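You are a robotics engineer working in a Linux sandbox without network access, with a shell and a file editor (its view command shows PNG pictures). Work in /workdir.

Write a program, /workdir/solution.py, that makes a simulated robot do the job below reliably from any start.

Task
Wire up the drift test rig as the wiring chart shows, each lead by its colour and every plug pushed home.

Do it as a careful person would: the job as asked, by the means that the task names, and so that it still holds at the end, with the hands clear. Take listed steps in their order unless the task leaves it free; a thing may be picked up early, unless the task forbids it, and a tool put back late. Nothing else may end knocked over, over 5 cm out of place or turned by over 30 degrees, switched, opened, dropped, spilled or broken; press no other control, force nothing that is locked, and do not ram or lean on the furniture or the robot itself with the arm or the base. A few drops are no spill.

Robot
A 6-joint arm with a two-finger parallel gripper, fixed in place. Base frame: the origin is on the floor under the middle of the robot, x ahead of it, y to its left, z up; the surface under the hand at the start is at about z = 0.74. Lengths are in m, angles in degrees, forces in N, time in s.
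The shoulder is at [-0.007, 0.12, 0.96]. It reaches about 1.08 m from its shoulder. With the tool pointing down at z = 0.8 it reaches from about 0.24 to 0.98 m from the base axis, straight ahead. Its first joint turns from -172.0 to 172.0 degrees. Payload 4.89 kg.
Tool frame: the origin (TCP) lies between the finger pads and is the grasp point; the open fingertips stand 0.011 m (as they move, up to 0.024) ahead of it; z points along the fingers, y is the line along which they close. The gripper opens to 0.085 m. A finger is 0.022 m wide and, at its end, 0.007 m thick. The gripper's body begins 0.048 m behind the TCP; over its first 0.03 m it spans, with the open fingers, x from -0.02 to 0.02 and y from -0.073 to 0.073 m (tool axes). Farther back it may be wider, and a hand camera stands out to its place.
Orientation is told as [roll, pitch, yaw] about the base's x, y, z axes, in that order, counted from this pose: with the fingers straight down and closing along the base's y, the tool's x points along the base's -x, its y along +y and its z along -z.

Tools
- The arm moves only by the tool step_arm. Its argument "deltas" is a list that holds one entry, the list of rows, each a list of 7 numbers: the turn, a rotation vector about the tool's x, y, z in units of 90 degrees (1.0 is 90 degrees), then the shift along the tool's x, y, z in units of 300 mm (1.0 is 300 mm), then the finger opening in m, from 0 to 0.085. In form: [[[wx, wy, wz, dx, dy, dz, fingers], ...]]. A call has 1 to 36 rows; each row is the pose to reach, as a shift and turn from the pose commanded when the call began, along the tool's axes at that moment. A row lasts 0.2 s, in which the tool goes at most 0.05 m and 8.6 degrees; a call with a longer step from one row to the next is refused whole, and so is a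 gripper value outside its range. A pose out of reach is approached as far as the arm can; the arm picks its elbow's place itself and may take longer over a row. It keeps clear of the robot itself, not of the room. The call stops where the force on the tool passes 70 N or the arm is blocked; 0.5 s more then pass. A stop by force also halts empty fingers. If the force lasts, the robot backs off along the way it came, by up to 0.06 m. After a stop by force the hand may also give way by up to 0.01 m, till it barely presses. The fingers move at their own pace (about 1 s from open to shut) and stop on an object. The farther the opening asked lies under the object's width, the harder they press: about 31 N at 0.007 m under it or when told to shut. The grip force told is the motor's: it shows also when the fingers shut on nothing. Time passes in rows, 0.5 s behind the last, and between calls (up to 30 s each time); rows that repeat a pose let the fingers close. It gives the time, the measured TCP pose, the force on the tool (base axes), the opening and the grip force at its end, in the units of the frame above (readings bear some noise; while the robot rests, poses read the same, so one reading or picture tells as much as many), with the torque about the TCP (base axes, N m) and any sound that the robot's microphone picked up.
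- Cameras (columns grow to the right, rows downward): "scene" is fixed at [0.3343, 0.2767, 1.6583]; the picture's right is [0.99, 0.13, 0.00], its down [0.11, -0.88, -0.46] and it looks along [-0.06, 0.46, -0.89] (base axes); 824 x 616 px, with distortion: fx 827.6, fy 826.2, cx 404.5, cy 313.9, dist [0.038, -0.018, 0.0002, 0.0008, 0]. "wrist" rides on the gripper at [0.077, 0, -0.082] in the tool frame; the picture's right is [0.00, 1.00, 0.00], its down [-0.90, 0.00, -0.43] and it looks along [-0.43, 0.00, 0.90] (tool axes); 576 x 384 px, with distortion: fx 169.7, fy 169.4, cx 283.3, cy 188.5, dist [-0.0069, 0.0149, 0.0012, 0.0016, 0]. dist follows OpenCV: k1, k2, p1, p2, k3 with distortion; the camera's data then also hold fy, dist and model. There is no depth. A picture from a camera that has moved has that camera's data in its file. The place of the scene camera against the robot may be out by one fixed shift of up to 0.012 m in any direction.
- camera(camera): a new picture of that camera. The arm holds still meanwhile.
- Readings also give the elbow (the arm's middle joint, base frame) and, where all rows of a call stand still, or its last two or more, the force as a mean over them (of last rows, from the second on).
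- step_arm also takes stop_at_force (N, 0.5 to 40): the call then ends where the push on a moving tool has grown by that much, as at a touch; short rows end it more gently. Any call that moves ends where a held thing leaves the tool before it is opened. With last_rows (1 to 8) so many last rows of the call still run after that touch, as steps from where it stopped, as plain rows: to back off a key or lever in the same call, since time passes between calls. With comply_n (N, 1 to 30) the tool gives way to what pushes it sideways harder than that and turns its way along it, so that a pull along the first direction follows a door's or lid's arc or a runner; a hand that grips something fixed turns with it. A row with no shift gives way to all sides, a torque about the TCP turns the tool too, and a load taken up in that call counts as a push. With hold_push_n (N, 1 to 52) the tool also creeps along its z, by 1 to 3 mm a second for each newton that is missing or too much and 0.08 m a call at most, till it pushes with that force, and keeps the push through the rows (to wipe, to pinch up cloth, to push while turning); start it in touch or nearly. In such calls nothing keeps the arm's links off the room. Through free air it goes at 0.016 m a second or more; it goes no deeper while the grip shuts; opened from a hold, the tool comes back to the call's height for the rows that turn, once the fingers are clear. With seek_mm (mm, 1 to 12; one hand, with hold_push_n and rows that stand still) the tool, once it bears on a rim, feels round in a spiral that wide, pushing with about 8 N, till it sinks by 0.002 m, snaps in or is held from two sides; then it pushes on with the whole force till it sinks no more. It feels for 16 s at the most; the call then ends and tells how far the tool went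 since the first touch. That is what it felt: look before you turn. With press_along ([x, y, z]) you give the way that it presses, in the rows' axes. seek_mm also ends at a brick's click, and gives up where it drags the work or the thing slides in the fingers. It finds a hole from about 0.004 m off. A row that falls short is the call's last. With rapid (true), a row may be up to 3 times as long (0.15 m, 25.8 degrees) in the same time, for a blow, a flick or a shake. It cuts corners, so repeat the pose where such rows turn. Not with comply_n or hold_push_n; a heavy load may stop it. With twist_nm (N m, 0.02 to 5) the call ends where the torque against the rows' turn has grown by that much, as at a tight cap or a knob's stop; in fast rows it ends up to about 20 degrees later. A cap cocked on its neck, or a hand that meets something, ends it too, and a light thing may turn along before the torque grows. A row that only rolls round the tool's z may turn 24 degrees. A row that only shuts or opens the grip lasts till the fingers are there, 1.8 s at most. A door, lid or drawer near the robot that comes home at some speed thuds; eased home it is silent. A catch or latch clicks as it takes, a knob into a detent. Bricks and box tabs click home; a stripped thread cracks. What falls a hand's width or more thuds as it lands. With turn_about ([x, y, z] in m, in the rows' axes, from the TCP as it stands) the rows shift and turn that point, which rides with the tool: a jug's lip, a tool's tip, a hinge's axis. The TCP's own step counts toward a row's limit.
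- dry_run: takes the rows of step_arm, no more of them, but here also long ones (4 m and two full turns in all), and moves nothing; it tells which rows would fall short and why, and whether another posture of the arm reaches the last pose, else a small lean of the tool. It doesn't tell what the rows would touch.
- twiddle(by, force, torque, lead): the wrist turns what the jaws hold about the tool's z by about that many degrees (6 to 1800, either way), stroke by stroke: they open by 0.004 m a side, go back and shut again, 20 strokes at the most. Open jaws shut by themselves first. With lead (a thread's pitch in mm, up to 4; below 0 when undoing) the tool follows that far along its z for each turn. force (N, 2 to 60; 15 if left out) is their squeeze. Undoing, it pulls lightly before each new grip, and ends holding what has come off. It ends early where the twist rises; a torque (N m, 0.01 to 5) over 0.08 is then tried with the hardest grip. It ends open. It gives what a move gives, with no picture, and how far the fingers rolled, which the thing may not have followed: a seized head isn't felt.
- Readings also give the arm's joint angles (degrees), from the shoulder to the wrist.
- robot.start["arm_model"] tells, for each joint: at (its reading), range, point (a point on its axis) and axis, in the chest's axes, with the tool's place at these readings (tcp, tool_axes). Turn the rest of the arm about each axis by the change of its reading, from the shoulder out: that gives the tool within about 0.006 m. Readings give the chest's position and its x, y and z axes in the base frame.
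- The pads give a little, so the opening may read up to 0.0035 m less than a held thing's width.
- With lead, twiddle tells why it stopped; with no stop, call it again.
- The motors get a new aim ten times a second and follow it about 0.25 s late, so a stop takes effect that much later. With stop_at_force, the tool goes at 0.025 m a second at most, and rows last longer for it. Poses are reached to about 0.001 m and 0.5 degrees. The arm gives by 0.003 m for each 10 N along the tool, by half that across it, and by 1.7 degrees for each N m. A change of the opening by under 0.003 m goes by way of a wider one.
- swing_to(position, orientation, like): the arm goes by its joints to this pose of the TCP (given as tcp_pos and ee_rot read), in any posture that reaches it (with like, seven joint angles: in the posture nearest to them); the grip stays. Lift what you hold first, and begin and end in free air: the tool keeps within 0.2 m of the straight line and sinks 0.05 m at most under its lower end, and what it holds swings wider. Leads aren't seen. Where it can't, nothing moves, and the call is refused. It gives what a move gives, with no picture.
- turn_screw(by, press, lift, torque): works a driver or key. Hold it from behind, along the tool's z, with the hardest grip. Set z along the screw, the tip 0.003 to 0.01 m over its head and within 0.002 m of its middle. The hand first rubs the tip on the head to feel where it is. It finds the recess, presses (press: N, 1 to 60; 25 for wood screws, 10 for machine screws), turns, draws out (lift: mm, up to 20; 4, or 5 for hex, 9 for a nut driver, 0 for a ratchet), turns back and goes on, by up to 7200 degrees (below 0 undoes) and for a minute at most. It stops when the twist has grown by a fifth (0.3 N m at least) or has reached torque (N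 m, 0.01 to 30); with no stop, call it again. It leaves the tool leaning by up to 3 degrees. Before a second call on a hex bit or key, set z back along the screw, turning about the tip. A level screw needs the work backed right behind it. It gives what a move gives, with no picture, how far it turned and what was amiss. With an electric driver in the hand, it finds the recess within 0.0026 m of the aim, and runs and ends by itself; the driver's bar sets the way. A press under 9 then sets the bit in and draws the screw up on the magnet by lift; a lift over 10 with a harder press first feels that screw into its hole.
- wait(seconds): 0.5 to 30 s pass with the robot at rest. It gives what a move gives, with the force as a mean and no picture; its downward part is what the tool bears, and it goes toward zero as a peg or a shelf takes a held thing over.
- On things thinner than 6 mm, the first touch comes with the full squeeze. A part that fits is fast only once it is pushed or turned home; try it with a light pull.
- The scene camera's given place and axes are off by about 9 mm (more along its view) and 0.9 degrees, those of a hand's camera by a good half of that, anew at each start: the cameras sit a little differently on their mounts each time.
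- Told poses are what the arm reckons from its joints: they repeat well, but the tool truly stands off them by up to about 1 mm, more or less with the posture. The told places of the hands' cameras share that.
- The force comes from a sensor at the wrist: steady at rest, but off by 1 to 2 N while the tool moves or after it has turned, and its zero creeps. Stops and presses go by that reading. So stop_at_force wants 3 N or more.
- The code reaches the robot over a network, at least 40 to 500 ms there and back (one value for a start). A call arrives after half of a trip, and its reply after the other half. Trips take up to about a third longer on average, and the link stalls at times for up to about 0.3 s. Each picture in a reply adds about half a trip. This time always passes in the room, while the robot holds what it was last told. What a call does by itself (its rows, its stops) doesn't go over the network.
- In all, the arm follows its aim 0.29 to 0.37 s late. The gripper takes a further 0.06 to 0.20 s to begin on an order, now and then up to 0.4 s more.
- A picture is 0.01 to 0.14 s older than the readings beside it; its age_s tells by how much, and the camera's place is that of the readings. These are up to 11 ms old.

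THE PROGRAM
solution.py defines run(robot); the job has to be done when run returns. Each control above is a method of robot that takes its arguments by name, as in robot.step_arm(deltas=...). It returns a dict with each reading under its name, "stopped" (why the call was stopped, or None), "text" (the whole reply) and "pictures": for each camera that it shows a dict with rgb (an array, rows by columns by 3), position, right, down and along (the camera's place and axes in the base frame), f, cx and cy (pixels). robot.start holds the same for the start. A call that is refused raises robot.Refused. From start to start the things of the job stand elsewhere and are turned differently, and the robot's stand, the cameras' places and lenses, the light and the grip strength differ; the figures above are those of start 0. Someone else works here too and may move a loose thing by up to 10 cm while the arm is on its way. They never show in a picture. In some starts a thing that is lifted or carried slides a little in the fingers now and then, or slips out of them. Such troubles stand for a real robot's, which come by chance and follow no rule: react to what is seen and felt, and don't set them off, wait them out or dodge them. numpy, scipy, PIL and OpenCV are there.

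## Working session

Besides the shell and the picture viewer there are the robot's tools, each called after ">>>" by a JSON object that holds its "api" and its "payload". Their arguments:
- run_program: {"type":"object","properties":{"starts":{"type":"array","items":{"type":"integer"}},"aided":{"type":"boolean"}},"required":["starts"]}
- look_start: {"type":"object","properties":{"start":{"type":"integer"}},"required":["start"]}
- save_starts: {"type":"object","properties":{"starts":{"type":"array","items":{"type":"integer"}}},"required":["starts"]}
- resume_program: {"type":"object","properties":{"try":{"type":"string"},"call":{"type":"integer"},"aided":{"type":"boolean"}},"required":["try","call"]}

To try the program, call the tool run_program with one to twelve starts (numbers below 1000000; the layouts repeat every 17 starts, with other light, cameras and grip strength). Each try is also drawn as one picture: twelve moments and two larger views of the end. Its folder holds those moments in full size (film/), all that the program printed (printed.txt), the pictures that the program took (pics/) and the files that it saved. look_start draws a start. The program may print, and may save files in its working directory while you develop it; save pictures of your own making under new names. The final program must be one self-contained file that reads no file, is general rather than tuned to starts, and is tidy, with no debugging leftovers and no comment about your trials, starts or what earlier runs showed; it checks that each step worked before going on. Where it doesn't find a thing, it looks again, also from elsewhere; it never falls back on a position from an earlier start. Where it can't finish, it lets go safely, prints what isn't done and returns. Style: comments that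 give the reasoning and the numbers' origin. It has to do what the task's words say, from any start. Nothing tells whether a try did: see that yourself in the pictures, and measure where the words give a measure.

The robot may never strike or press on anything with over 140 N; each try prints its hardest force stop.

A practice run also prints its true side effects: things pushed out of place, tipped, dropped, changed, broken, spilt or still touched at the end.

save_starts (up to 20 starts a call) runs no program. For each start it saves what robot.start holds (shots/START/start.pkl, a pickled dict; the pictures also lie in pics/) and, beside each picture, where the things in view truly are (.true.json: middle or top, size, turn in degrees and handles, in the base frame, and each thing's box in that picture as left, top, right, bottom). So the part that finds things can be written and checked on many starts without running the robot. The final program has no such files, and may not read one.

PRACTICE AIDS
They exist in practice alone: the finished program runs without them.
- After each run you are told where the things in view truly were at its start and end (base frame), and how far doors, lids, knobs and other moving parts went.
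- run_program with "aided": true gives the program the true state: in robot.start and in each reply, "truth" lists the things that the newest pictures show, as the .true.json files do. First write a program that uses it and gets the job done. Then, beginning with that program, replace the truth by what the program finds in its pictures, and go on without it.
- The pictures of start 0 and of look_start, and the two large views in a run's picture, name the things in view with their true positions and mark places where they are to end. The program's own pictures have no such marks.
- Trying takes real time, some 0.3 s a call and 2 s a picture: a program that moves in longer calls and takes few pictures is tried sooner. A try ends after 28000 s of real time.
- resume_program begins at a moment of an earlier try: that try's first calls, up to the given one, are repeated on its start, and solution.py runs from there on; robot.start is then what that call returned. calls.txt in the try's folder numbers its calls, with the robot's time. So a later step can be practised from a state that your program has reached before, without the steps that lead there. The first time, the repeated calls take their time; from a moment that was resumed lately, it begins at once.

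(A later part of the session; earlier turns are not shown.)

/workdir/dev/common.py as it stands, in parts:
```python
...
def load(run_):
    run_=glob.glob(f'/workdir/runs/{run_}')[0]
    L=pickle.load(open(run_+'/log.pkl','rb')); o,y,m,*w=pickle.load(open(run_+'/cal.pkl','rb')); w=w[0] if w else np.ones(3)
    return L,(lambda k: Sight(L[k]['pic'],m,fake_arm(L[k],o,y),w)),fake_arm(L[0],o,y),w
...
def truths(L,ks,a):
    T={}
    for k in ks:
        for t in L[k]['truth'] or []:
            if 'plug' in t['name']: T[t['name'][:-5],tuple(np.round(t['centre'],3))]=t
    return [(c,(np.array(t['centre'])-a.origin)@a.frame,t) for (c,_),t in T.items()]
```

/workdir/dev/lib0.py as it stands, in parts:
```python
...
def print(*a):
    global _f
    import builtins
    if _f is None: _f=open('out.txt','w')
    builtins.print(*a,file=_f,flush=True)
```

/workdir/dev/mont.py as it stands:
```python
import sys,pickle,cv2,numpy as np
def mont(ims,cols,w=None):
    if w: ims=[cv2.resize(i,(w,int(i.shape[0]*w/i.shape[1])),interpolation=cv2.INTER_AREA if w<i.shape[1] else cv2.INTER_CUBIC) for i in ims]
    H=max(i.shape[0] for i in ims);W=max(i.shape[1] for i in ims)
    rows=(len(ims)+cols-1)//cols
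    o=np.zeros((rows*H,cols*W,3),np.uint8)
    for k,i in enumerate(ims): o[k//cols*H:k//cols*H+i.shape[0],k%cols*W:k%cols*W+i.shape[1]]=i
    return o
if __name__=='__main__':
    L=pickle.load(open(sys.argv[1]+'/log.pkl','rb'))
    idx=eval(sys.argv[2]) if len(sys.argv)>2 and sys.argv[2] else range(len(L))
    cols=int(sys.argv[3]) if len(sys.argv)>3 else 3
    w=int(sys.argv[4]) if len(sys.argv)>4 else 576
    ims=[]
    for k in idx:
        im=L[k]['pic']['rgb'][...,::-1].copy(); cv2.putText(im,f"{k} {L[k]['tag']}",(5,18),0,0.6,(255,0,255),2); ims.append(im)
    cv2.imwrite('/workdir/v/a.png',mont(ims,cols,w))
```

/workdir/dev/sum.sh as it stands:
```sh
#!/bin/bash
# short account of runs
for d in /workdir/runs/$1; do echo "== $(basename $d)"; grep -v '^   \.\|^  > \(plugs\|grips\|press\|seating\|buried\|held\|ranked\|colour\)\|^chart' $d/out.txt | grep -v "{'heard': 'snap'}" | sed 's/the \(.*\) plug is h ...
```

>>> {"api": "run_program", "payload": {"starts": [0,1,5,6,11,14], "aided": true}}

```text
start 0: the program ran to its end; ended at 532 s after 334 calls; force stops 0; side effects: none; picture: runs/010_start0/film.png
truly, at the start (base frame, m): red lead middle [0.238, 0.657, 0.744]; red plug middle [0.282, 0.717, 0.747], turned -56.0 degrees; red plug middle [0.314, 0.672, 0.746], turned -61.0 degrees; yellow lead middle [0.391, 0.519, 0.743]; yellow plug middle [0.433, 0.581, 0.746], turned -52.0 degrees; yellow plug middle [0.461, 0.545, 0.746], turned -52.0 degrees; blue lead middle [0.217, 0.703, 0.745]; blue plug middle [0.227, 0.779, 0.746], turned -24.0 degrees; blue plug middle [0.267, 0.756, 0.746], turned -24.0 degrees; black lead middle [0.288, 0.577, 0.743]; black plug middle [0.333, 0.634, 0.746], turned -57.0 degrees; black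 plug middle [0.358, 0.596, 0.746], turned -57.0 degrees; blue mailer left front ear middle [0.541, 0.337, 0.741], turned to -0.0 degrees (shut 90.0, open 0.0); blue mailer left inner wall middle [0.535, 0.463, 0.741], turned to -0.0 degrees (shut 90.0, open 0.0); blue mailer left wall top middle [0.562, 0.436, 0.741], turned to -0.0 degrees (shut 90.0, open 0.0); blue mailer left outer wall middle [0.59, 0.409, 0.741], turned to -0.0 degrees (shut 90.0, open 0.0)
truly, at the end (base frame, m): red lead middle [0.339, 0.813, 0.844]; red plug middle [0.368, 0.771, 0.796], turned 146.0 degrees; red plug middle [0.306, 0.833, 0.796], turned 116.0 degrees; yellow lead middle [0.369, 0.781, 0.864]; yellow plug middle [0.393, 0.745, 0.796], turned 135.0 degrees; yellow plug middle [0.332, 0.807, 0.796], turned 135.0 degrees; blue lead middle [0.45, 0.703, 0.845]; blue plug middle [0.418, 0.72, 0.796], turned -47.0 degrees; blue plug middle [0.483, 0.655, 0.796], turned -45.0 degrees; black lead middle [0.492, 0.663, 0.86]; black plug middle [0.525, 0.614, 0.798], turned 136.0 degrees; black plug middle [0.444, 0.695, 0.798], turned 135.0 degrees; blue mailer left inner wall middle [0.535, 0.463, 0.741], turned to -0.0 degrees (shut 90.0, open 0.0); blue mailer left wall top middle [0.562, 0.436, 0.741], turned to -0.0 degrees (shut 90.0, open 0.0); blue mailer left outer wall middle [0.59, 0.409, 0.741], turned to -0.0 degrees (shut 90.0, open 0.0); wiring chart middle [0.534, 0.906, 0.873], turned -43.0 degrees
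truly, parts that move: blue mailer left front ear turns from 90 (shut) to 0 (open) degrees: -0 at the start, -0 to -0 on the way, -0 at the end; blue mailer left inner wall turns from 90 (shut) to 0 (open) degrees: -0 at the start, -0 to -0 on the way, -0 at the end; blue mailer left wall top turns from 90 (shut) to 0 (open) degrees: -0 at the start, -0 to -0 on the way, -0 at the end; blue mailer left outer wall turns from 90 (shut) to 0 (open) degrees: -0 at the start, -0 to -0 on the way, -0 at the end; blue mailer left back ear turns from 90 (shut) to 0 (open) degrees: 0 at the start, 0 to 0 on the way, 0 at the end; blue mailer left lid wing turns from 90 (shut) to 0 (open) degrees: 0 at the start, 0 to 0 on the way, 0 at the end; door lever turns from 0 (shut) to 40 (open) degrees: -0 at the start, -0 to -0 on the way, -0 at the end

start 1: the program ran to its end; ended at 519 s after 317 calls; force stops 0; side effects: none; picture: runs/010_start1/film.png
truly, at the start (base frame, m): red lead middle [0.411, 0.664, 0.743]; red plug middle [0.463, 0.718, 0.746], turned -62.0 degrees; red plug middle [0.484, 0.677, 0.746], turned -62.0 degrees; yellow lead middle [0.527, 0.517, 0.743]; yellow plug middle [0.564, 0.582, 0.746], turned -47.0 degrees; yellow plug middle [0.595, 0.548, 0.746], turned -47.0 degrees; blue lead middle [0.325, 0.753, 0.743]; blue plug middle [0.378, 0.805, 0.746], turned -64.0 degrees; blue plug middle [0.399, 0.763, 0.746], turned -64.0 degrees; black lead middle [0.47, 0.586, 0.743]; black plug middle [0.506, 0.65, 0.746], turned -48.0 degrees; black plug middle [0.537, 0.615, 0.746], turned -48.0 degrees; door lever middle [0.012, 0.75, 1.021], turned to -0.0 degrees (shut 0.0, open 40.0); door middle [-0.192, 0.546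, 0.999], turned to 0.0 degrees (shut 0.0, open 100.0)
truly, at the end (base frame, m): red lead middle [0.482, 0.806, 0.864]; red plug middle [0.509, 0.771, 0.796], turned 135.0 degrees; red plug middle [0.447, 0.832, 0.795], turned 134.0 degrees; yellow lead middle [0.506, 0.778, 0.865]; yellow plug middle [0.534, 0.745, 0.796], turned 134.0 degrees; yellow plug middle [0.473, 0.807, 0.795], turned 134.0 degrees; blue lead middle [0.596, 0.692, 0.864]; blue plug middle [0.624, 0.656, 0.796], turned 135.0 degrees; blue plug middle [0.56, 0.72, 0.796], turned 134.0 degrees; black lead middle [0.628, 0.656, 0.862]; black plug middle [0.666, 0.613, 0.798], turned 136.0 degrees; black plug middle [0.585, 0.695, 0.798], turned 134.0 degrees; blue mailer left inner wall middle [0.677, 0.463, 0.741], turned to -0.0 degrees (shut 90.0, open 0.0); blue mailer left wall top middle [0.704, 0.436, 0.741], turned to -0.0 degrees (shut 90.0, open 0.0); blue mailer left outer wall middle [0.731, 0.409, 0.741], turned to -0.0 degrees (shut 90.0, open 0.0); wiring chart middle [0.676, 0.905, 0.873], turned -45.0 degrees
truly, parts that move: door lever turns from 0 (shut) to 40 (open) degrees: -0 at the start, -0 to -0 on the way, -0 at the end; door turns from 0 (shut) to 100 (open) degrees: 0 at the start, 0 to 0 on the way, 0 at the end; blue mailer left inner wall turns from 90 (shut) to 0 (open) degrees: -0 at the start, -0 to -0 on the way, -0 at the end; blue mailer left wall top turns from 90 (shut) to 0 (open) degrees: -0 at the start, -0 to -0 on the way, -0 at the end; blue mailer left outer wall turns from 90 (shut) to 0 (open) degrees: -0 at the start, -0 to -0 on the way, -0 at the end; blue mailer left front ear turns from 90 (shut) to 0 (open) degrees: -0 at the start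, -0 to -0 on the way, -0 at the end; blue mailer left back ear turns from 90 (shut) to 0 (open) degrees: 0 at the start, 0 to 0 on the way, 0 at the end

start 5: the program ran to its end; ended at 544 s after 317 calls; force stops 0; side effects: none; picture: runs/010_start5/film.png
truly, at the start (base frame, m): red lead middle [0.422, 0.516, 0.743]; red plug middle [0.456, 0.582, 0.746], turned -45.0 degrees; red plug middle [0.489, 0.549, 0.746], turned -45.0 degrees; yellow lead middle [0.604, 0.401, 0.743]; yellow plug middle [0.63, 0.471, 0.746], turned -39.0 degrees; yellow plug middle [0.666, 0.442, 0.746], turned -39.0 degrees; blue lead middle [0.375, 0.609, 0.743]; blue plug middle [0.409, 0.675, 0.746], turned -45.0 degrees; blue plug middle [0.442, 0.642, 0.746], turned -45.0 degrees; black lead middle [0.494, 0.493, 0.743]; black plug middle [0.535, 0.554, 0.746], turned -53.0 degrees; black plug middle [0.563, 0.517, 0.746], turned -53.0 degrees; door lever middle [0.047, 0.644, 1.021], turned to -0.0 degrees (shut 0.0, open 40.0)
truly, at the end (base frame, m): red lead middle [0.516, 0.698, 0.864]; red plug middle [0.544, 0.665, 0.796], turned 134.0 degrees; red plug middle [0.483, 0.726, 0.796], turned 135.0 degrees; yellow lead middle [0.543, 0.675, 0.864]; yellow plug middle [0.57, 0.639, 0.796], turned 135.0 degrees; yellow plug middle [0.508, 0.701, 0.796], turned 134.0 degrees; blue lead middle [0.632, 0.586, 0.863]; blue plug middle [0.66, 0.55, 0.796], turned 135.0 degrees; blue plug middle [0.595, 0.614, 0.796], turned 135.0 degrees; black lead middle [0.664, 0.551, 0.862]; black plug middle [0.702, 0.508, 0.798], turned 136.0 degrees; black plug middle [0.621, 0.588, 0.798], turned 135.0 degrees; blue mailer left inner wall middle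 [0.712, 0.357, 0.741], turned to -0.0 degrees (shut 90.0, open 0.0); blue mailer left wall top middle [0.739, 0.33, 0.741], turned to -0.0 degrees (shut 90.0, open 0.0); blue mailer left outer wall middle [0.766, 0.303, 0.741], turned to -0.0 degrees (shut 90.0, open 0.0); wiring chart middle [0.687, 0.807, 0.873], turned -45.0 degrees
truly, parts that move: door lever turns from 0 (shut) to 40 (open) degrees: -0 at the start, -0 to -0 on the way, -0 at the end; blue mailer left inner wall turns from 90 (shut) to 0 (open) degrees: -0 at the start, -0 to -0 on the way, -0 at the end; blue mailer left wall top turns from 90 (shut) to 0 (open) degrees: -0 at the start, -0 to -0 on the way, -0 at the end; blue mailer left outer wall turns from 90 (shut) to 0 (open) degrees: -0 at the start, -0 to -0 on the way, -0 at the end; blue mailer left front ear turns from 90 (shut) to 0 (open) degrees: -0 at the start, -0 to -0 on the way, -0 at the end; blue mailer left back ear turns from 90 (shut) to 0 (open) degrees: 0 at the start, 0 to 0 on the way, 0 at the end

start 6: the program ran to its end; ended at 490 s after 303 calls; force stops 0; side effects: none; picture: runs/010_start6/film.png
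truly, at the start (base frame, m): red lead middle [0.296, 0.611, 0.743]; red plug middle [0.325, 0.68, 0.746], turned -40.0 degrees; red plug middle [0.36, 0.65, 0.746], turned -40.0 degrees; yellow lead middle [0.434, 0.412, 0.743]; yellow plug middle [0.424, 0.487, 0.746], turned -10.0 degrees; yellow plug middle [0.469, 0.478, 0.746], turned -10.0 degrees; blue lead middle [0.204, 0.65, 0.743]; blue plug middle [0.229, 0.72, 0.746], turned -38.0 degrees; blue plug middle [0.266, 0.692, 0.746], turned -38.0 degrees; black lead middle [0.353, 0.52, 0.743]; black plug middle [0.359, 0.592, 0.746], turned -23.0 degrees; black plug middle [0.401, 0.574, 0.746], turned -23.0 degrees; door middle [-0.298, 0.511, 0.999], turned to 0.0 degrees (shut 0.0, open 100.0)
truly, at the end (base frame, m): red lead middle [0.377, 0.771, 0.864]; red plug middle [0.403, 0.736, 0.796], turned 134.0 degrees; red plug middle [0.342, 0.797, 0.796], turned 135.0 degrees; yellow lead middle [0.401, 0.745, 0.865]; yellow plug middle [0.428, 0.71, 0.796], turned 135.0 degrees; yellow plug middle [0.367, 0.772, 0.796], turned 134.0 degrees; blue lead middle [0.49, 0.657, 0.863]; blue plug middle [0.518, 0.62, 0.796], turned 135.0 degrees; blue plug middle [0.454, 0.684, 0.796], turned 135.0 degrees; black lead middle [0.524, 0.623, 0.862]; black plug middle [0.56, 0.579, 0.798], turned 135.0 degrees; black plug middle [0.48, 0.659, 0.798], turned 135.0 degrees; blue mailer left inner wall middle [0.571, 0.428, 0.741], turned to -0.0 degrees (shut 90.0, open 0.0); blue mailer left wall top middle [0.598, 0.401, 0.741], turned to -0.0 degrees (shut 90.0, open 0.0); blue mailer left outer wall middle [0.625, 0.373, 0.741], turned to -0.0 degrees (shut 90.0, open 0.0); blue mailer left front ear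 middle [0.576, 0.301, 0.741], turned to -0.0 degrees (shut 90.0, open 0.0)
truly, parts that move: door turns from 0 (shut) to 100 (open) degrees: 0 at the start, 0 to 0 on the way, 0 at the end; blue mailer left inner wall turns from 90 (shut) to 0 (open) degrees: -0 at the start, -0 to -0 on the way, -0 at the end; blue mailer left wall top turns from 90 (shut) to 0 (open) degrees: -0 at the start, -0 to -0 on the way, -0 at the end; blue mailer left outer wall turns from 90 (shut) to 0 (open) degrees: -0 at the start, -0 to -0 on the way, -0 at the end; blue mailer left back ear turns from 90 (shut) to 0 (open) degrees: 0 at the start, 0 to 0 on the way, 0 at the end; blue mailer left front ear turns from 90 (shut) to 0 (open) degrees: -0 at the start, -0 to -0 on the way, -0 at the end

start 11: the program ran to its end; ended at 682 s after 423 calls; force stops 0; side effects: none; picture: runs/010_start11/film.png
truly, at the start (base frame, m): red lead middle [0.415, 0.553, 0.743]; red plug middle [0.445, 0.621, 0.746], turned -42.0 degrees; red plug middle [0.48, 0.591, 0.746], turned -42.0 degrees; yellow lead middle [0.48, 0.425, 0.743]; yellow plug middle [0.536, 0.475, 0.746], turned -66.0 degrees; yellow plug middle [0.554, 0.433, 0.746], turned -66.0 degrees; blue lead middle [0.288, 0.64, 0.743]; blue plug middle [0.341, 0.693, 0.746], turned -62.0 degrees; blue plug middle [0.362, 0.652, 0.746], turned -62.0 degrees; black lead middle [0.509, 0.488, 0.743]; black plug middle [0.538, 0.545, 0.746], turned -31.0 degrees; black plug middle [0.578, 0.521, 0.746], turned -31.0 degrees; door lever middle [0.012, 0.679, 1.021], turned to -0.0 degrees (shut 0.0, open 40.0)
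truly, at the end (base frame, m): red lead middle [0.483, 0.736, 0.864]; red plug middle [0.509, 0.7, 0.796], turned 135.0 degrees; red plug middle [0.448, 0.762, 0.796], turned 134.0 degrees; yellow lead middle [0.508, 0.709, 0.864]; yellow plug middle [0.535, 0.675, 0.796], turned 135.0 degrees; yellow plug middle [0.473, 0.736, 0.796], turned 136.0 degrees; blue lead middle [0.596, 0.621, 0.864]; blue plug middle [0.624, 0.585, 0.796], turned 136.0 degrees; blue plug middle [0.56, 0.649, 0.796], turned 135.0 degrees; black lead middle [0.634, 0.579, 0.86]; black plug middle [0.666, 0.543, 0.798], turned 135.0 degrees; black plug middle [0.585, 0.624, 0.798], turned 136.0 degrees; blue mailer left inner wall middle [0.677, 0.392, 0.741], turned to -0.0 degrees (shut 90.0, open 0.0); blue mailer left wall top middle [0.704, 0.365, 0.741], turned to -0.0 degrees (shut 90.0, open 0.0); blue mailer left outer wall middle [0.731, 0.338, 0.741], turned to -0.0 degrees (shut 90.0, open 0.0); wiring chart middle [0.679, 0.826, 0.873], turned -48.0 degrees
truly, parts that move: door lever turns from 0 (shut) to 40 (open) degrees: -0 at the start, -0 to -0 on the way, -0 at the end; blue mailer left inner wall turns from 90 (shut) to 0 (open) degrees: -0 at the start, -0 to -0 on the way, -0 at the end; blue mailer left wall top turns from 90 (shut) to 0 (open) degrees: -0 at the start, -0 to -0 on the way, -0 at the end; blue mailer left outer wall turns from 90 (shut) to 0 (open) degrees: -0 at the start, -0 to -0 on the way, -0 at the end; blue mailer left front ear turns from 90 (shut) to 0 (open) degrees: -0 at the start, -0 to -0 on the way, -0 at the end; blue mailer left back ear turns from 90 (shut) to 0 (open) degrees: 0 at the start, 0 to 0 on the way, 0 at the end

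start 14: the program ran to its end; ended at 437 s after 293 calls; force stops 0; side effects: none; picture: runs/010_start14/film.png
truly, at the start (base frame, m): red lead middle [0.425, 0.567, 0.743]; red plug middle [0.464, 0.63, 0.746], turned -50.0 degrees; red plug middle [0.494, 0.595, 0.746], turned -50.0 degrees; yellow lead middle [0.543, 0.476, 0.743]; yellow plug middle [0.595, 0.53, 0.746], turned -62.0 degrees; yellow plug middle [0.616, 0.489, 0.746], turned -62.0 degrees; blue lead middle [0.346, 0.605, 0.743]; blue plug middle [0.385, 0.668, 0.746], turned -50.0 degrees; blue plug middle [0.415, 0.633, 0.746], turned -50.0 degrees; black lead middle [0.491, 0.515, 0.743]; black plug middle [0.527, 0.579, 0.746], turned -48.0 degrees; black plug middle [0.558, 0.544, 0.746], turned -48.0 degrees; door middle [-0.157, 0.511, 0.999], turned to 0.0 degrees (shut 0.0, open 100.0); door lever middle [0.047, 0.715, 1.021], turned to -0.0 degrees (shut 0.0, open 40.0)
truly, at the end (base frame, m): red lead middle [0.518, 0.771, 0.864]; red plug middle [0.544, 0.735, 0.796], turned 136.0 degrees; red plug middle [0.483, 0.797, 0.796], turned 135.0 degrees; yellow lead middle [0.543, 0.744, 0.865]; yellow plug middle [0.57, 0.71, 0.796], turned 135.0 degrees; yellow plug middle [0.508, 0.771, 0.796], turned 135.0 degrees; blue lead middle [0.632, 0.656, 0.864]; blue plug middle [0.66, 0.62, 0.796], turned 135.0 degrees; blue plug middle [0.595, 0.684, 0.796], turned 135.0 degrees; black lead middle [0.664, 0.621, 0.862]; black plug middle [0.702, 0.578, 0.798], turned 137.0 degrees; black plug middle [0.621, 0.659, 0.798], turned 135.0 degrees; blue mailer left inner wall middle [0.712, 0.428, 0.741], turned to -0.0 degrees (shut 90.0, open 0.0);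 blue mailer left wall top middle [0.739, 0.401, 0.741], turned to -0.0 degrees (shut 90.0, open 0.0); blue mailer left outer wall middle [0.767, 0.373, 0.741], turned to -0.0 degrees (shut 90.0, open 0.0); blue mailer left front ear middle [0.718, 0.301, 0.741], turned to -0.0 degrees (shut 90.0, open 0.0)
truly, parts that move: door turns from 0 (shut) to 100 (open) degrees: 0 at the start, 0 to 0 on the way, 0 at the end; door lever turns from 0 (shut) to 40 (open) degrees: -0 at the start, -0 to -0 on the way, -0 at the end; blue mailer left inner wall turns from 90 (shut) to 0 (open) degrees: -0 at the start, -0 to -0 on the way, -0 at the end; blue mailer left wall top turns from 90 (shut) to 0 (open) degrees: -0 at the start, -0 to -0 on the way, -0 at the end; blue mailer left outer wall turns from 90 (shut) to 0 (open) degrees: -0 at the start, -0 to -0 on the way, -0 at the end; blue mailer left front ear turns from 90 (shut) to 0 (open) degrees: -0 at the start, -0 to -0 on the way, -0 at the end; blue mailer left back ear turns from 90 (shut) to 0 (open) degrees: 0 at the start, 0 to 0 on the way, 0 at the end; blue mailer left lid wing turns from 90 (shut) to 0 (open) degrees: 0 at the start, 0 to 0 on the way, 0 at the end
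```

```bash
cd /workdir; dev/sum.sh '010*'
```

```text
== 010_start0
  > cal [0.3057 0.8321 0.7398] 45.03584035675631 [8, 8, 8, 6, 5] [-0.0005 -0.0011 -0.      0.007   0.0015 -0.0014]
 hov [-0.8  0.1 -1.4] tilt 1; OK yellow logger 2; gap3=0.0011;  hov [-0.9 -0.4 -1.6] tilt 1; OK yellow stick jig Y;  hov [-0.2 -0.4 -1.3] tilt 1; OK black power supply 5 V; gap7=0.0010;  hov [-0.9  0.1  0.7] tilt 3; OK black logger 5 V;  hov [-0.5 -0.6 -2. ] tilt 1; 
  > caught [[ 2.3945 -4.1098  2.05  ]; [3.1137 3.9437 2.3   ]; [ 2.8213 -0.122   2.39  ]] 
OK red stick jig X; gap0=0.0043;  hov [1.2 0.5 0.3] tilt 4; OK red logger 1;  hov [ 1.4 -0.2 -0.2] tilt 1; OK blue trigger jig OUT; gap6=0.0019;  hov [ 2.2 -1.1 -1.1] tilt 4;  hov [ 3.1 -0.9 -1.5] tilt 4;  hov [ 1.3 -0.2 -1.2] tilt 5; OK blue logger 3; gap0=0.0076; 
the red plug is not seen home in stick jig X
gap1=0.0013; gap2=0.0013; gap3=0.0014; gap2=0.0012; 
trying again: the fingers shut to 0.016 m, not on a plug's flats
OK red stick jig X; gap0=0.0017; gap1=0.0015; gap2=0.0015; gap3=0.0016; gap4=0.0018; gap5=0.0012; gap6=0.0017; gap7=0.0008; 
done: all eight plugs are home, as the chart shows
real 821 cpu 49
== 010_start1
  > cal [0.4473 0.8319 0.7402] 44.91773597460616 [8, 8, 8, 6, 7] [-0.0031  0.0019  0.0045  0.0006  0.0034 -0.0079]
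 hov [-0.5 -0.3 -1.8] tilt 1; OK red logger 1; gap2=0.0012;  hov [ 0.1 -0.8 -2.1] tilt 2; OK red stick jig X;  hov [-0.1  0.5 -1.4] tilt 0; OK blue trigger jig OUT; gap6=0.0023;  hov [ 0.3 -0.4 -1.6] tilt 0; OK blue logger 3;  hov [ 1.   0.3 -2.4] tilt 3;  hov [ 1.6  0.4 -2.5] tilt 6;  hov [-0.3 -0.4 -2.1] tilt 2; OK yellow stick jig Y; gap1=0.0012;  hov [-0.6 -0.2 -1.1] tilt 1; OK yellow logger 2;  hov [ 0.3 -0.4 -2.4] tilt 1;  hov [ 1.5  0.5 -2.7] tilt 5;  hov [-1.   0.4 -2.7] tilt 3;  hov [ 2.6  0.1 -1.3] tilt 12;  hov [ 1.  -1.7 -2.3] tilt 5;  hov [ 1.1  2.7 -2.8] tilt 6;  hov [ 0.1 -1.7 -2.1] tilt 2; OK black power supply 5 V; gap7=0.0008;  hov [ 1.  -0.5 -0.6] tilt 2; OK black logger 5 V; gap0=0.0021; gap1=0.0014; gap2=0.0013; gap3=0.0011; gap4=0.0013; gap5=0.0011; gap6=0.0021; gap7=0.0006; 
done: all eight plugs are home, as the chart shows
real 714 cpu 37
== 010_start11
  > cal [0.4473 0.7604 0.7399] 45.01585620026669 [8, 8, 8, 6, 7] [-0.0014  0.0061 -0.0015 -0.0026 -0.0034  0.0114]
   ! #36 t=67.9 insert<plug_in<work [0.52, 0.6595, 0.8352] [0.0, -39.8, 45.0] F [0.5, -0.2, 1.3] w 0.0125 31.4 q7 0.5 stopped in row 3: the force on the tool changed by as much as was aske 
 hov [ 2.5  2.5 -7.2] tilt 8; 
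   ! #37 t=70.4 press<insert<plug_in<work [0.5195, 0.659, 0.8348] [0.1, -40.6, 45.0] F [-0.6, 0.1, 1.6] w 0.0125 32.8 q7 0.5 stopped in row 8: the force on the tool changed by as much as was aske 
   ! #40 t=73.6 insert<plug_in<work [0.52, 0.6589, 0.833] [0.0, -44.5, 45.0] F [-0.5, -0.1, 0.0] w 0.0125 31.9 q7 0.4 stopped in row 3: the force on the tool changed by as much as was aske 
 hov [ 4.6  2.2 -6.6] tilt 9; 
   ! #41 t=76.0 press<insert<plug_in<work [0.5202, 0.6587, 0.8326] [0.1, -45.3, 45.0] F [0.5, -0.6, 0.9] w 0.0125 31.9 q7 0.4 stopped in row 8: the force on the tool changed by as much as was aske 
   ! #44 t=79.5 insert<plug_in<work [0.5205, 0.6596, 0.8363] [-0.3, -36.0, 45.3] F [-0.2, 0.2, 0.7] w 0.0125 31.3 q7 0.3 stopped in row 3: the force on the tool changed by as much as was aske 
 hov [ 1.6  2.1 -6.6] tilt 8;  hov [ 5.1  1.6 -5.7] tilt 10; 
   ! #59 t=98.7 insert<plug_in<work [0.522, 0.6575, 0.8338] [0.1, -42.2, 45.0] F [-0.4, 0.0, 0.9] w 0.0125 32.0 q7 0.3 stopped in row 3: the force on the tool changed by as much as was aske 
 hov [ 2.9 -0.5 -6.8] tilt 7; 
   ! #60 t=101.2 press<insert<plug_in<work [0.5217, 0.6567, 0.8336] [0.3, -43.0, 44.9] F [-0.5, -1.1, 0.7] w 0.0125 32.0 q7 0.3 stopped in row 8: the force on the tool changed by as much as was aske 
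   ! #63 t=104.7 insert<plug_in<work [0.5185, 0.6605, 0.8341] [0.0, -42.1, 45.1] F [0.3, 0.1, 0.4] w 0.0125 31.7 q7 0.5 stopped in row 3: the force on the tool changed by as much as was aske 
 hov [ 4.   4.3 -6.9] tilt 7; 
   ! #64 t=107.4 press<insert<plug_in<work [0.5177, 0.6598, 0.8338] [0.1, -43.0, 45.1] F [-0.8, -0.5, 1.5] w 0.0125 31.9 q7 0.5 stopped in row 8: the force on the tool changed by as much as was aske 
   ! #67 t=110.8 insert<plug_in<work [0.5219, 0.6575, 0.8346] [-0.2, -38.1, 45.2] F [0.2, -1.1, 0.4] w 0.0125 32.2 q7 0.1 stopped in row 3: the force on the tool changed by as much as was aske 
 hov [ 1.9 -0.5 -6.9] tilt 6; 
   ! #72 t=117.8 insert<plug_in<work [0.5191, 0.661, 0.8356] [0.1, -38.3, 45.0] F [0.0, 0.0, 1.4] w 0.0125 31.5 q7 0.6 stopped in row 3: the force on the tool changed by as much as was aske 
 hov [ 1.3  3.6 -7.1] tilt 5; 
   ! #73 t=120.3 press<insert<plug_in<work [0.5189, 0.6605, 0.8354] [0.2, -39.0, 45.0] F [-0.5, -0.6, 1.3] w 0.0125 31.9 q7 0.5 stopped in row 8: the force on the tool changed by as much as was aske 
trying again: the yellow plug does not go into logger 2
 hov [ 0.1 -0.  -2.5] tilt 2; OK red logger 1; gap2=0.0011;  hov [ 1.9 -0.8 -0.4] tilt 2; OK red stick jig X;  hov [ 0.3  0.6 -0.4] tilt 0; OK yellow stick jig Y; gap1=0.0010;  hov [ 2.2  0.2 -1.4] tilt 4;  hov [ 3.5 -0.2 -0.8] tilt 8;  hov [ 0.9 -0.5 -1.3] tilt 1; OK yellow logger 2;  hov [ 0.6  0.1 -0.3] tilt 0; OK blue trigger jig OUT; gap6=0.0024;  hov [ 1.8 -0.4 -1.2] tilt 1; OK blue logger 3;  hov [ 0.4 -0.1 -1.9] tilt 2;  hov [ 1.7  0.4 -1.8] tilt 4;  hov [-0.8  0.1 -2.4] tilt 4;  hov [ 3.5  0.  -2.5] tilt 8;  hov [ 0.5 -2.2 -3.4] tilt 2;  hov [ 1.5  2.3 -4.1] tilt 2;  hov [-1.4 -2.3 -3.4] tilt 4;  hov [-0.6  1.7 -3.8] tilt 4; 
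trying again: the black plug does not go into logger 5 V
 hov [ 0.3 -0.4 -1.2] tilt 1; OK black power supply 5 V; gap7=0.0010;  hov [0.5 0.  0.1] tilt 0; OK black logger 5 V; gap0=0.0018; gap1=0.0013; gap2=0.0010; gap3=0.0012; gap4=0.0012; gap5=0.0004; gap6=0.0016; gap7=0.0007; 
done: all eight plugs are home, as the chart shows
real 1017 cpu 49
== 010_start14
  > cal [0.4825 0.796  0.7402] 44.9614465311733 [8, 7, 7, 6, 4] [ 0.0011 -0.0028  0.0079  0.0009 -0.0032  0.0094]
 hov [ 0.7 -0.8 -2.2] tilt 1; OK blue trigger jig OUT; gap6=0.0018;  hov [ 1.2  0.1 -1.5] tilt 0; OK blue logger 3;  hov [ 0.6 -0.8 -2.1] tilt 1; OK red logger 1; gap2=0.0009;  hov [ 1.   0.3 -1. ] tilt 1; OK red stick jig X;  hov [ 2.1 -0.  -3. ] tilt 3;  hov [ 2.4 -0.3 -2.3] tilt 7;  hov [ 0.4 -0.2 -2.1] tilt 1; OK yellow stick jig Y; gap1=0.0011;  hov [ 1.9  0.  -0.6] tilt 2;  hov [ 2.8 -0.6 -0.7] tilt 5;  hov [ 0.8  0.2 -1.4] tilt 3; OK yellow logger 2;  hov [ 0.8 -0.4 -1.3] tilt 1; OK black logger 5 V; gap5=0.0018;  hov [ 2.1  0.5 -1. ] tilt 2; OK black power supply 5 V; gap0=0.0022; gap1=0.0012; gap2=0.0011; gap3=0.0014; gap4=0.0015; gap5=0.0008; gap6=0.0020; gap7=0.0010; 
done: all eight plugs are home, as the chart shows
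real 606 cpu 36
== 010_start5
  > cal [0.4827 0.7257 0.7396] 45.05950099601458 [8, 8, 8, 6, 7] [-0.0012  0.0018 -0.0061 -0.0053 -0.0027 -0.0034]
 hov [ 1.5  0.3 -1.8] tilt 4;  hov [ 2.1 -0.6 -1.3] tilt 8;  hov [ 0.6 -0.1 -1.3] tilt 0; OK yellow logger 2; gap3=0.0015;  hov [ 1.1 -1.  -0.2] tilt 2;  hov [ 1.8 -1.2 -0.3] tilt 5;  hov [-0.2 -0.1  0.3] tilt 3;  hov [ 2.5 -0.4  0.4] tilt 9;  hov [ 1.9 -2.5 -0.5] tilt 3;  hov [ 1.1  1.5 -0.5] tilt 3;  hov [ 0.4 -2.9 -0.1] tilt 1;  hov [-0.1  1.5 -0.8] tilt 1; OK yellow stick jig Y;  hov [ 0.3 -0.2 -1.6] tilt 0; OK red stick jig X; gap0=0.0019;  hov [ 0.4  0.1 -1.6] tilt 3; OK red logger 1;  hov [ 0.6 -0.6 -0.7] tilt 1; OK blue trigger jig OUT; gap6=0.0027;  hov [ 0.7 -0.6 -1.3] tilt 1; OK blue logger 3;  hov [ 0.8 -0.2 -0.8] tilt 1; OK black logger 5 V; gap5=0.0003;  hov [-1.1 -0.9  0.7] tilt 3; OK black power supply 5 V; gap0=0.0016; gap1=0.0018; gap2=0.0016; gap3=0.0015; gap4=0.0017; gap5=0.0005; gap6=0.0022; gap7=0.0006; 
done: all eight plugs are home, as the chart shows
real 751 cpu 36
== 010_start6
  > cal [0.3409 0.798  0.7409] 44.96766680523584 [8, 8, 8, 6, 6] [-0.      0.0003 -0.0003  0.0007 -0.0024  0.0023]
 hov [ 0.4 -0.9 -2. ] tilt 1; OK red logger 1; gap2=0.0011;  hov [ 1.  -0.7 -1.9] tilt 1;  hov [ 2.5 -1.  -1.7] tilt 5;  hov [ 0.3 -0.1 -1.6] tilt 2; OK red stick jig X;  hov [-0.3 -0.4 -2.6] tilt 4; OK blue trigger jig OUT; gap6=0.0024;  hov [ 0.9 -0.  -2.8] tilt 1; OK blue logger 3;  hov [ 0.6 -0.8 -2.6] tilt 1; OK yellow logger 2; gap3=0.0013;  hov [ 1.2 -1.5 -2.6] tilt 3;  hov [ 2.6 -1.3 -2.2] tilt 7;  hov [-0.5 -1.  -2.3] tilt 2; OK yellow stick jig Y;  hov [ 0.5 -0.5 -1.7] tilt 1;  hov [ 1.6 -0.1 -2.3] tilt 3;  hov [-0.6 -0.7 -2.3] tilt 5; OK black power supply 5 V; gap7=0.0011;  hov [ 1.1 -0.7 -0.7] tilt 1;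 OK black logger 5 V; gap0=0.0025; gap1=0.0020; gap2=0.0015; gap3=0.0014; gap4=0.0017; gap5=0.0006; gap6=0.0023; gap7=0.0007; 
done: all eight plugs are home, as the chart shows
real 684 cpu 39
```

```bash
cd /workdir && f=runs/010_start0/out.txt; n=$(grep -n 'caught' $f | head -1 | cut -d: -f1); sed -n "$((n-10)),$((n+22))p" $f | cut -c1-190; grep -c pop $f; python3 - <<'EOF'
exec(open('/workdir/dev/common.py').read())
L,S,a,w=load('010_start0'); last=None
for k in range(len(L)):
    for c,p,t in truths(L,[k],a):
        if c=='red' and np.hypot(*p[:2])<0.01 and (last is None or abs(p-last).max()>0.0004): print(k,L[k]['tag'],p*1000,t['tilt']); last=p
EOF
f=runs/010_start1/out.txt; n=$(grep -n 'hover.*0.3 -0.4 -2.4' $f | head -1 | cut -d: -f1); sed -n "$((n)),$((n+60))p" $f | grep '> press\|> hov' | cut -c1-150
```

```text
   . #151 t=262.4 move<carry<plug_in<work [0.2919, 0.8178, 0.8403] [0.2, -39.6, 44.6] F [-4.2, -0.8, 0.9] w 0.012 31.4 q7 19.6  
   . #152 pic 43 wrist sight<check_colour<plug_in<work
  > colour {'red': np.float64(0.7413830913086205), 'yellow': np.float64(0.0), 'blue': np.float64(0.0), 'black': np.float64(0.12730375928264342)} 
   . #153 t=263.5 move<insert<plug_in<work [0.2919, 0.8189, 0.8361] [-0.4, -39.3, 45.5] F [-4.1, -0.1, 1.0] w 0.012 31.1 q7 19.0  
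   . #154 t=264.9 insert<plug_in<work [0.2919, 0.8175, 0.8309] [0.2, -39.6, 45.2] F [-1.0, 0.2, 0.2] w 0.012 30.9 q7 19.1  
  > hover [-0.0001 -0.0004  0.0028] [-0.5652  0.8489  0.2   ] true-belief [-0.5 -0.6 -2. ] tilt 1
   . #155 t=267.2 press<insert<plug_in<work [0.2918, 0.8181, 0.8254] [0.4, -40.1, 45.1] F [0.4, 2.8, 4.4] w 0.012 30.7 q7 19.0  
  > press [ 0.0006  0.0003 -0.0026] [2.2638 1.6956 4.4   ] true-belief [-0.3 -0.4 -1.7] tilt 0
   . #156 t=271.2 press<push_home<seat<insert [0.2917, 0.8177, 0.8176] [0.6, -40.9, 44.7] F [-0.1, -3.6, 20.2] w 0.012 30.6 q7 19.1  
  > press [ 0.0009  0.0001 -0.0101] [-2.6178 -2.4732 20.2   ] true-belief [-0.2 -0.2 -2.2] tilt 1
   . #157 t=272.4 unload<is_caught<seat<insert [0.292, 0.8179, 0.8179] [0.5, -40.3, 44.9] F [-0.2, -0.4, 9.1] w 0.012 31.2 q7 19.1  
   . #158 t=273.6 unload<is_caught<seat<insert [0.2919, 0.8181, 0.818] [0.2, -40.1, 45.0] F [1.9, 0.9, 4.0] w 0.012 31.0 q7 19.1  
   . #159 t=274.7 unload<is_caught<seat<insert [0.2921, 0.8181, 0.8181] [0.5, -40.0, 45.0] F [0.5, 2.9, 1.9] w 0.012 30.7 q7 19.0  
   . #160 t=276.3 is_caught<seat<insert<plug_in [0.292, 0.8183, 0.8181] [-0.1, -39.9, 44.8] F [5.4, -1.4, 2.2] w 0.012 30.8 q7 19.5  
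   . #161 t=278.1 is_caught<seat<insert<plug_in [0.2923, 0.8178, 0.8181] [0.9, -39.9, 44.7] F [-0.6, 5.0, 2.2] w 0.012 31.1 q7 19.2  
   . #162 t=279.7 is_caught<seat<insert<plug_in [0.292, 0.8181, 0.8182] [0.4, -39.9, 44.8] F [2.3, 1.8, 2.2] w 0.012 30.9 q7 19.3  
  > caught [[ 2.3945 -4.1098  2.05  ]; [3.1137 3.9437 2.3   ]; [ 2.8213 -0.122   2.39  ]] 
   . #163 t=281.5 fingers<seat<insert<plug_in<work [0.2914, 0.8177, 0.8173] [-0.2, -39.6, 45.1] F [0.2, -0.2, -0.7] w 0.0179 0.1 q7 19.3  
   . #164 t=282.5 seat<insert<plug_in<work [0.292, 0.8173, 0.819] [0.5, -39.5, 44.7] F [0.0, -0.6, -0.3] w 0.0179 0.0 q7 19.5  
   . #165 t=283.8 fingers<seat<insert<plug_in<work [0.292, 0.8173, 0.8192] [0.4, -39.5, 44.7] F [-0.1, -1.1, 0.0] w 0.012 30.4 q7 19.4  
   ! #166 t=287.0 press<push_home<seat<insert [0.2912, 0.8171, 0.8166] [0.6, -40.6, 44.5] F [-0.1, -2.5, 18.2] w 0.012 31.0 q7 19.4  {'heard': 'snap'}
  > press [-0.0001 -0.0001 -0.0112] [-1.8395 -1.6959 18.2   ] true-belief [ 0.7 -0.  -2.1] tilt 2
the red plug is home in stick jig X
   . #167 t=288.2 unload<plug_in<work [0.2915, 0.8175, 0.8169] [0.4, -39.9, 44.7] F [-2.0, -3.1, 9.2] w 0.012 30.9 q7 19.5  
   . #168 t=289.4 unload<plug_in<work [0.2916, 0.8175, 0.8169] [0.4, -39.8, 44.7] F [-0.2, 0.9, 1.8] w 0.012 30.9 q7 19.4  
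   . #169 t=290.8 fingers<let_go<plug_in<work [0.2917, 0.8173, 0.8159] [0.4, -39.7, 44.7] F [0.2, 1.8, -0.7] w 0.0241 0.1 q7 19.4  
   . #170 t=292.5 let_go<plug_in<work [0.265, 0.7907, 0.8619] [0.5, -39.8, 44.7] F [-0.3, 0.4, -0.9] w 0.0241 0.0 q7 20.5  
   . #171 t=294.4 move<travel<look_from<look_at_sockets<next_grip [0.2156, 0.8125, 0.8278] [0.0, -29.8, 44.9] F [0.1, 1.3, -0.7] w 0.0851 0.0 q7 25.7  
   . #172 pic 44 wrist sight<look_from<look_at_sockets<next_grip<work
   . #173 t=296.4 move<travel<look_from<look_at_sockets<next_grip [0.3, 0.7574, 0.8772] [0.1, -29.8, 45.2] F [0.5, 0.8, -1.0] w 0.0851 0.3 q7 18.0  
   . #174 pic 45 wrist sight<look_from<look_at_sockets<next_grip<work
   . #175 t=298.1 move<travel<look_from<look_at_sockets<next_grip [0.3546, 0.674, 0.8267] [0.1, -29.9, 45.2] F [0.4, 1.5, -0.3] w 0.0851 0.0 q7 11.1  
   . #176 pic 46 wrist sight<look_from<look_at_sockets<next_grip<work
0
43 sight<check_colour<plug_in<wor [ 0.106 -0.312 80.242] 1
44 sight<look_from<look_at_socket [ 0.106 -0.312 58.242] 1
58 sight<check_colour<plug_in<wor [-0.6    0.396 62.242] 3
75 sight<look_from<look_at_bench< [ 0.107  1.102 62.242] 3
82 sight<look_from<look_at_socket [ 0.814  0.395 56.242] 2
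  > hover [ 0.0001 -0.0002  0.0029] [-0.0002  0.1414 -0.1   ] true-belief [ 0.3 -0.4 -2.4] tilt 1
  > press [ 0.0005 -0.3088 -0.0016] [-0.6375  0.7769  5.9   ] true-belief [ 0.7 -0.  -2.8] tilt 1
  > hover [ 0.0011 -0.0002  0.0032] [-0.6361 -0.213   0.3   ] true-belief [ 1.5  0.5 -2.7] tilt 5
  > press [ 0.0008 -0.3091  0.0012] [-1.9799 -0.0028  9.6   ] true-belief [ 2.   0.4 -2.7] tilt 6
  > hover [ 0.0005 -0.0001  0.0032] [0.1412 0.1416 0.5   ] true-belief [-1.   0.4 -2.7] tilt 3
  > press [ 0.0018 -0.3091 -0.0017] [3.6047 1.0658 4.8   ] true-belief [-0.6  0.4 -1.8] tilt 0
  > hover [0.0004 0.001  0.0038] [ 0.0008 -0.5657  0.2   ] true-belief [ 2.6  0.1 -1.3] tilt 12
  > press [ 0.0006 -0.3082  0.0003] [-1.1324  0.7055  7.8   ] true-belief [ 2.7  0.2 -0.8] tilt 12
  > hover [ 0.0006 -0.0001  0.0028] [-0.3537  0.0702  0.2   ] true-belief [ 1.  -1.7 -2.3] tilt 5
  > press [ 0.0008 -0.3092  0.0016] [-1.486   0.7757  9.8   ] true-belief [ 1.1 -1.6 -2.1] tilt 6
  > hover [ 0.0006 -0.0003  0.0023] [-0.3535 -0.0712 -0.1   ] true-belief [ 1.1  2.7 -2.8] tilt 6
  > press [ 0.0005 -0.3094  0.0016] [-1.2028  0.4932 12.1   ] true-belief [ 1.4  2.7 -3.1] tilt 6
  > hover [ 0.0002 -0.0002  0.0026] [-0.4243 -0.0006  0.7   ] true-belief [ 0.1 -1.7 -2.1] tilt 2
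  > press [ 0.0003 -0.3076 -0.0019] [0.3514 1.4854 6.1   ] true-belief [ 0.1 -1.8 -2.5] tilt 3
  > press [ 0.0007 -0.3072 -0.0072] [-3.0457  3.6019 18.7   ] true-belief [-0.1 -2.1 -2.3] tilt 3
```

```bash
cd /workdir && f=runs/010_start11/out.txt; n=$(grep -n 'held' $f | head -1 | cut -d: -f1); sed -n "$((n-6)),$((n+3))p" $f | cut -c1-190; for d in runs/010*; do grep -A1 '> held' $d/out.txt | grep -o ' w [0-9.]* [0-9.]*' | tr '\n' ' '; echo; done; for d in runs/010*; do grep '> held' $d/out.txt | sed 's/.*colour=.\(...\).*true-belief/\1/' | tr '\n' ' '; echo; done; python3 dev/mont.py runs/010_start0 "[43,44,50,58]" 2 760; cp v/a.png v/b.png; python3 - <<'EOF'
exec(open('/workdir/dev/common.py').read())
L,S,a,w=load('010_start11')
ims=[cv2.resize(L[13]['pic']['rgb'][150:330,223:343,::-1],None,fx=3,fy=3,interpolation=cv2.INTER_CUBIC)]
cv2.imwrite('v/a.png',(255*(mont(ims,1)/255.)**0.6).astype(np.uint8))
EOF
```

```text
  > plugs [yellow 0.64 [-143.7 -263.     6.7] d[ 0.93 -0.36  0.03] f[0.04 0.19 0.98]] 
  > grips [cost 0.8 slant 40 op 0.024 att [154.   0.  50.]] 
   . #27 t=49.9 fingers<pick<plug_in<work [0.4637, 0.4463, 0.7885] [0.3, 52.9, -155.7] F [1.1, 0.1, 1.2] w 0.0244 0.1 q7 -170.2  
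   . #28 t=51.0 move<pick<plug_in<work [0.4969, 0.4615, 0.781] [0.0, 49.9, -161.1] F [1.1, 0.0, 1.6] w 0.0244 0.0 q7 -165.6  
   . #29 t=53.2 pick<plug_in<work [0.5154, 0.4668, 0.7652] [0.0, 49.9, -161.1] F [-0.7, -0.5, 0.2] w 0.0244 0.1 q7 -166.3  
   . #30 t=54.5 fingers<pick<plug_in<work [0.5153, 0.4668, 0.7657] [-0.2, 50.1, -161.5] F [-0.7, -0.8, 2.8] w 0.0125 31.6 q7 -166.0  
  > held Held(colour='yellow', tip=array([ 0.012 , -0.    ,  0.0453]), slant=np.float64(39.88837123082845)) true-belief [ 3.4 -3.3  0.1] tilt 91
   . #31 t=61.8 move<carry<plug_in<work [0.4563, 0.5956, 0.9495] [0.0, -40.1, 44.9] F [-1.7, -1.1, 1.0] w 0.0125 31.9 q7 0.6  
   . #32 t=63.3 move<carry<plug_in<work [0.4741, 0.6137, 0.8617] [0.0, -39.8, 45.0] F [-0.8, -0.8, 0.4] w 0.0125 32.1 q7 0.5  
   . #33 t=65.4 move<carry<plug_in<work [0.5201, 0.6595, 0.84] [0.0, -39.8, 45.0] F [-1.5, -0.9, 0.0] w 0.0125 31.8 q7 0.5  
 w 0.012 30.4  w 0.012 30.9  w 0.012 30.8  w 0.012 31.1  w 0.012 31.2  w 0.0123 31.2  w 0.012 30.9  w 0.0123 31.1  w 0.012 30.6 
 w 0.012 26.9  w 0.0125 26.6  w 0.012 27.0  w 0.012 26.7  w 0.0125 26.6  w 0.012 26.1  w 0.012 27.1  w 0.0125 27.2 
 w 0.0125 31.9  w 0.0119 31.8  w 0.0125 32.1  w 0.0119 32.0  w 0.0119 32.3  w 0.0119 31.9  w 0.0119 31.7  w 0.0119 31.6  w 0.0119 31.8  w 0.0119 32.0 
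 w 0.012 21.7  w 0.012 20.8  w 0.012 21.1  w 0.012 20.7  w 0.012 20.9  w 0.012 21.0  w 0.012 20.8  w 0.0125 21.7 
 w 0.012 30.7  w 0.0125 30.5  w 0.012 30.7  w 0.0125 30.7  w 0.012 30.6  w 0.012 30.4  w 0.012 31.4  w 0.012 30.7 
 w 0.0119 44.0  w 0.0119 43.8  w 0.0119 43.8  w 0.0119 43.6  w 0.0119 44.0  w 0.0124 43.6  w 0.0119 43.8  w 0.0119 44.1 
yel [ 1.1 -0.4  0.2] tilt 90 yel [-1.6 -0.7 -1. ] tilt 22 bla [ 1.  -0.1  0.2] tilt 90 bla [-0.8  0.7  0.4] tilt 21 red [ 1.5 -1.   0.2] tilt 90 red [-0.5  1.8  0.3] tilt 44 blu [ 0.9  0.2 -0.7] tilt 24 blu [ 1.2 -2.2 -0.4] tilt 64 red [-1.  -0.  -0.7] tilt 3 
red [ 1.2 -0.  -0.2] tilt 90 red [-0.6 -0.9 -2.3] tilt 18 blu [ 1.6 -0.8 -0.2] tilt 90 blu [ 0.2  0.1 -1.7] tilt 18 yel [ 2.4 -0.1 -1. ] tilt 90 yel [-0.   0.2 -1.8] tilt 20 bla [ 2.6 -0.2 -0.2] tilt 90 bla [ 1.5 -0.2 -1.2] tilt 19 
yel [ 3.4 -3.3  0.1] tilt 91 red [ 3.  -0.2  0.6] tilt 85 red [ 0.5 -1.  -1.3] tilt 17 yel [ 0.3 -0.7  0.1] tilt 90 yel [ 1.8  1.2 -2.1] tilt 25 blu [ 1.2 -0.6  0.1] tilt 90 blu [ 1.  -0.6 -0.6] tilt 16 bla [ 2.5 -0.2  0.1] tilt 90 bla [ 1.8 -0.6  0.1] tilt 90 bla [ 1.  -0.7 -0.2] tilt 23 
blu [ 2.3  0.2 -0.2] tilt 90 blu [ 0.7 -0.5 -0.8] tilt 18 red [ 2.2 -0.  -0.2] tilt 91 red [ 0.9 -0.6 -0.7] tilt 16 yel [ 2.3 -1.3 -1. ] tilt 90 yel [ 1.1  0.1 -1.2] tilt 26 bla [ 1.7 -0.4 -0.2] tilt 90 bla [ 1.6 -0.  -1.4] tilt 21 
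yel [ 1.6 -0.4 -0.5] tilt 90 yel [ 0.8 -0.7 -0.8] tilt 19 red [ 1.5 -0.5  0.4] tilt 90 red [ 0.5  0.3 -1.3] tilt 22 blu [ 1.4 -0.3  0.4] tilt 90 blu [ 0.5 -0.5 -1.6] tilt 19 bla [ 1.7 -0.4  0.4] tilt 90 bla [-0.9 -0.2  0.2] tilt 19 
red [ 1.6 -0.1 -0.9] tilt 90 red [ 0.5 -0.4 -1.9] tilt 16 blu [ 1.4 -0.6 -0.9] tilt 90 blu [ 0.1 -0.7 -2.8] tilt 19 yel [ 0.9  0.7 -0.9] tilt 90 yel [ 0.7 -1.2 -3.2] tilt 17 bla [ 0.9 -0.2 -0.9] tilt 90 bla [ 0.4 -0.3 -1.5] tilt 21 
```

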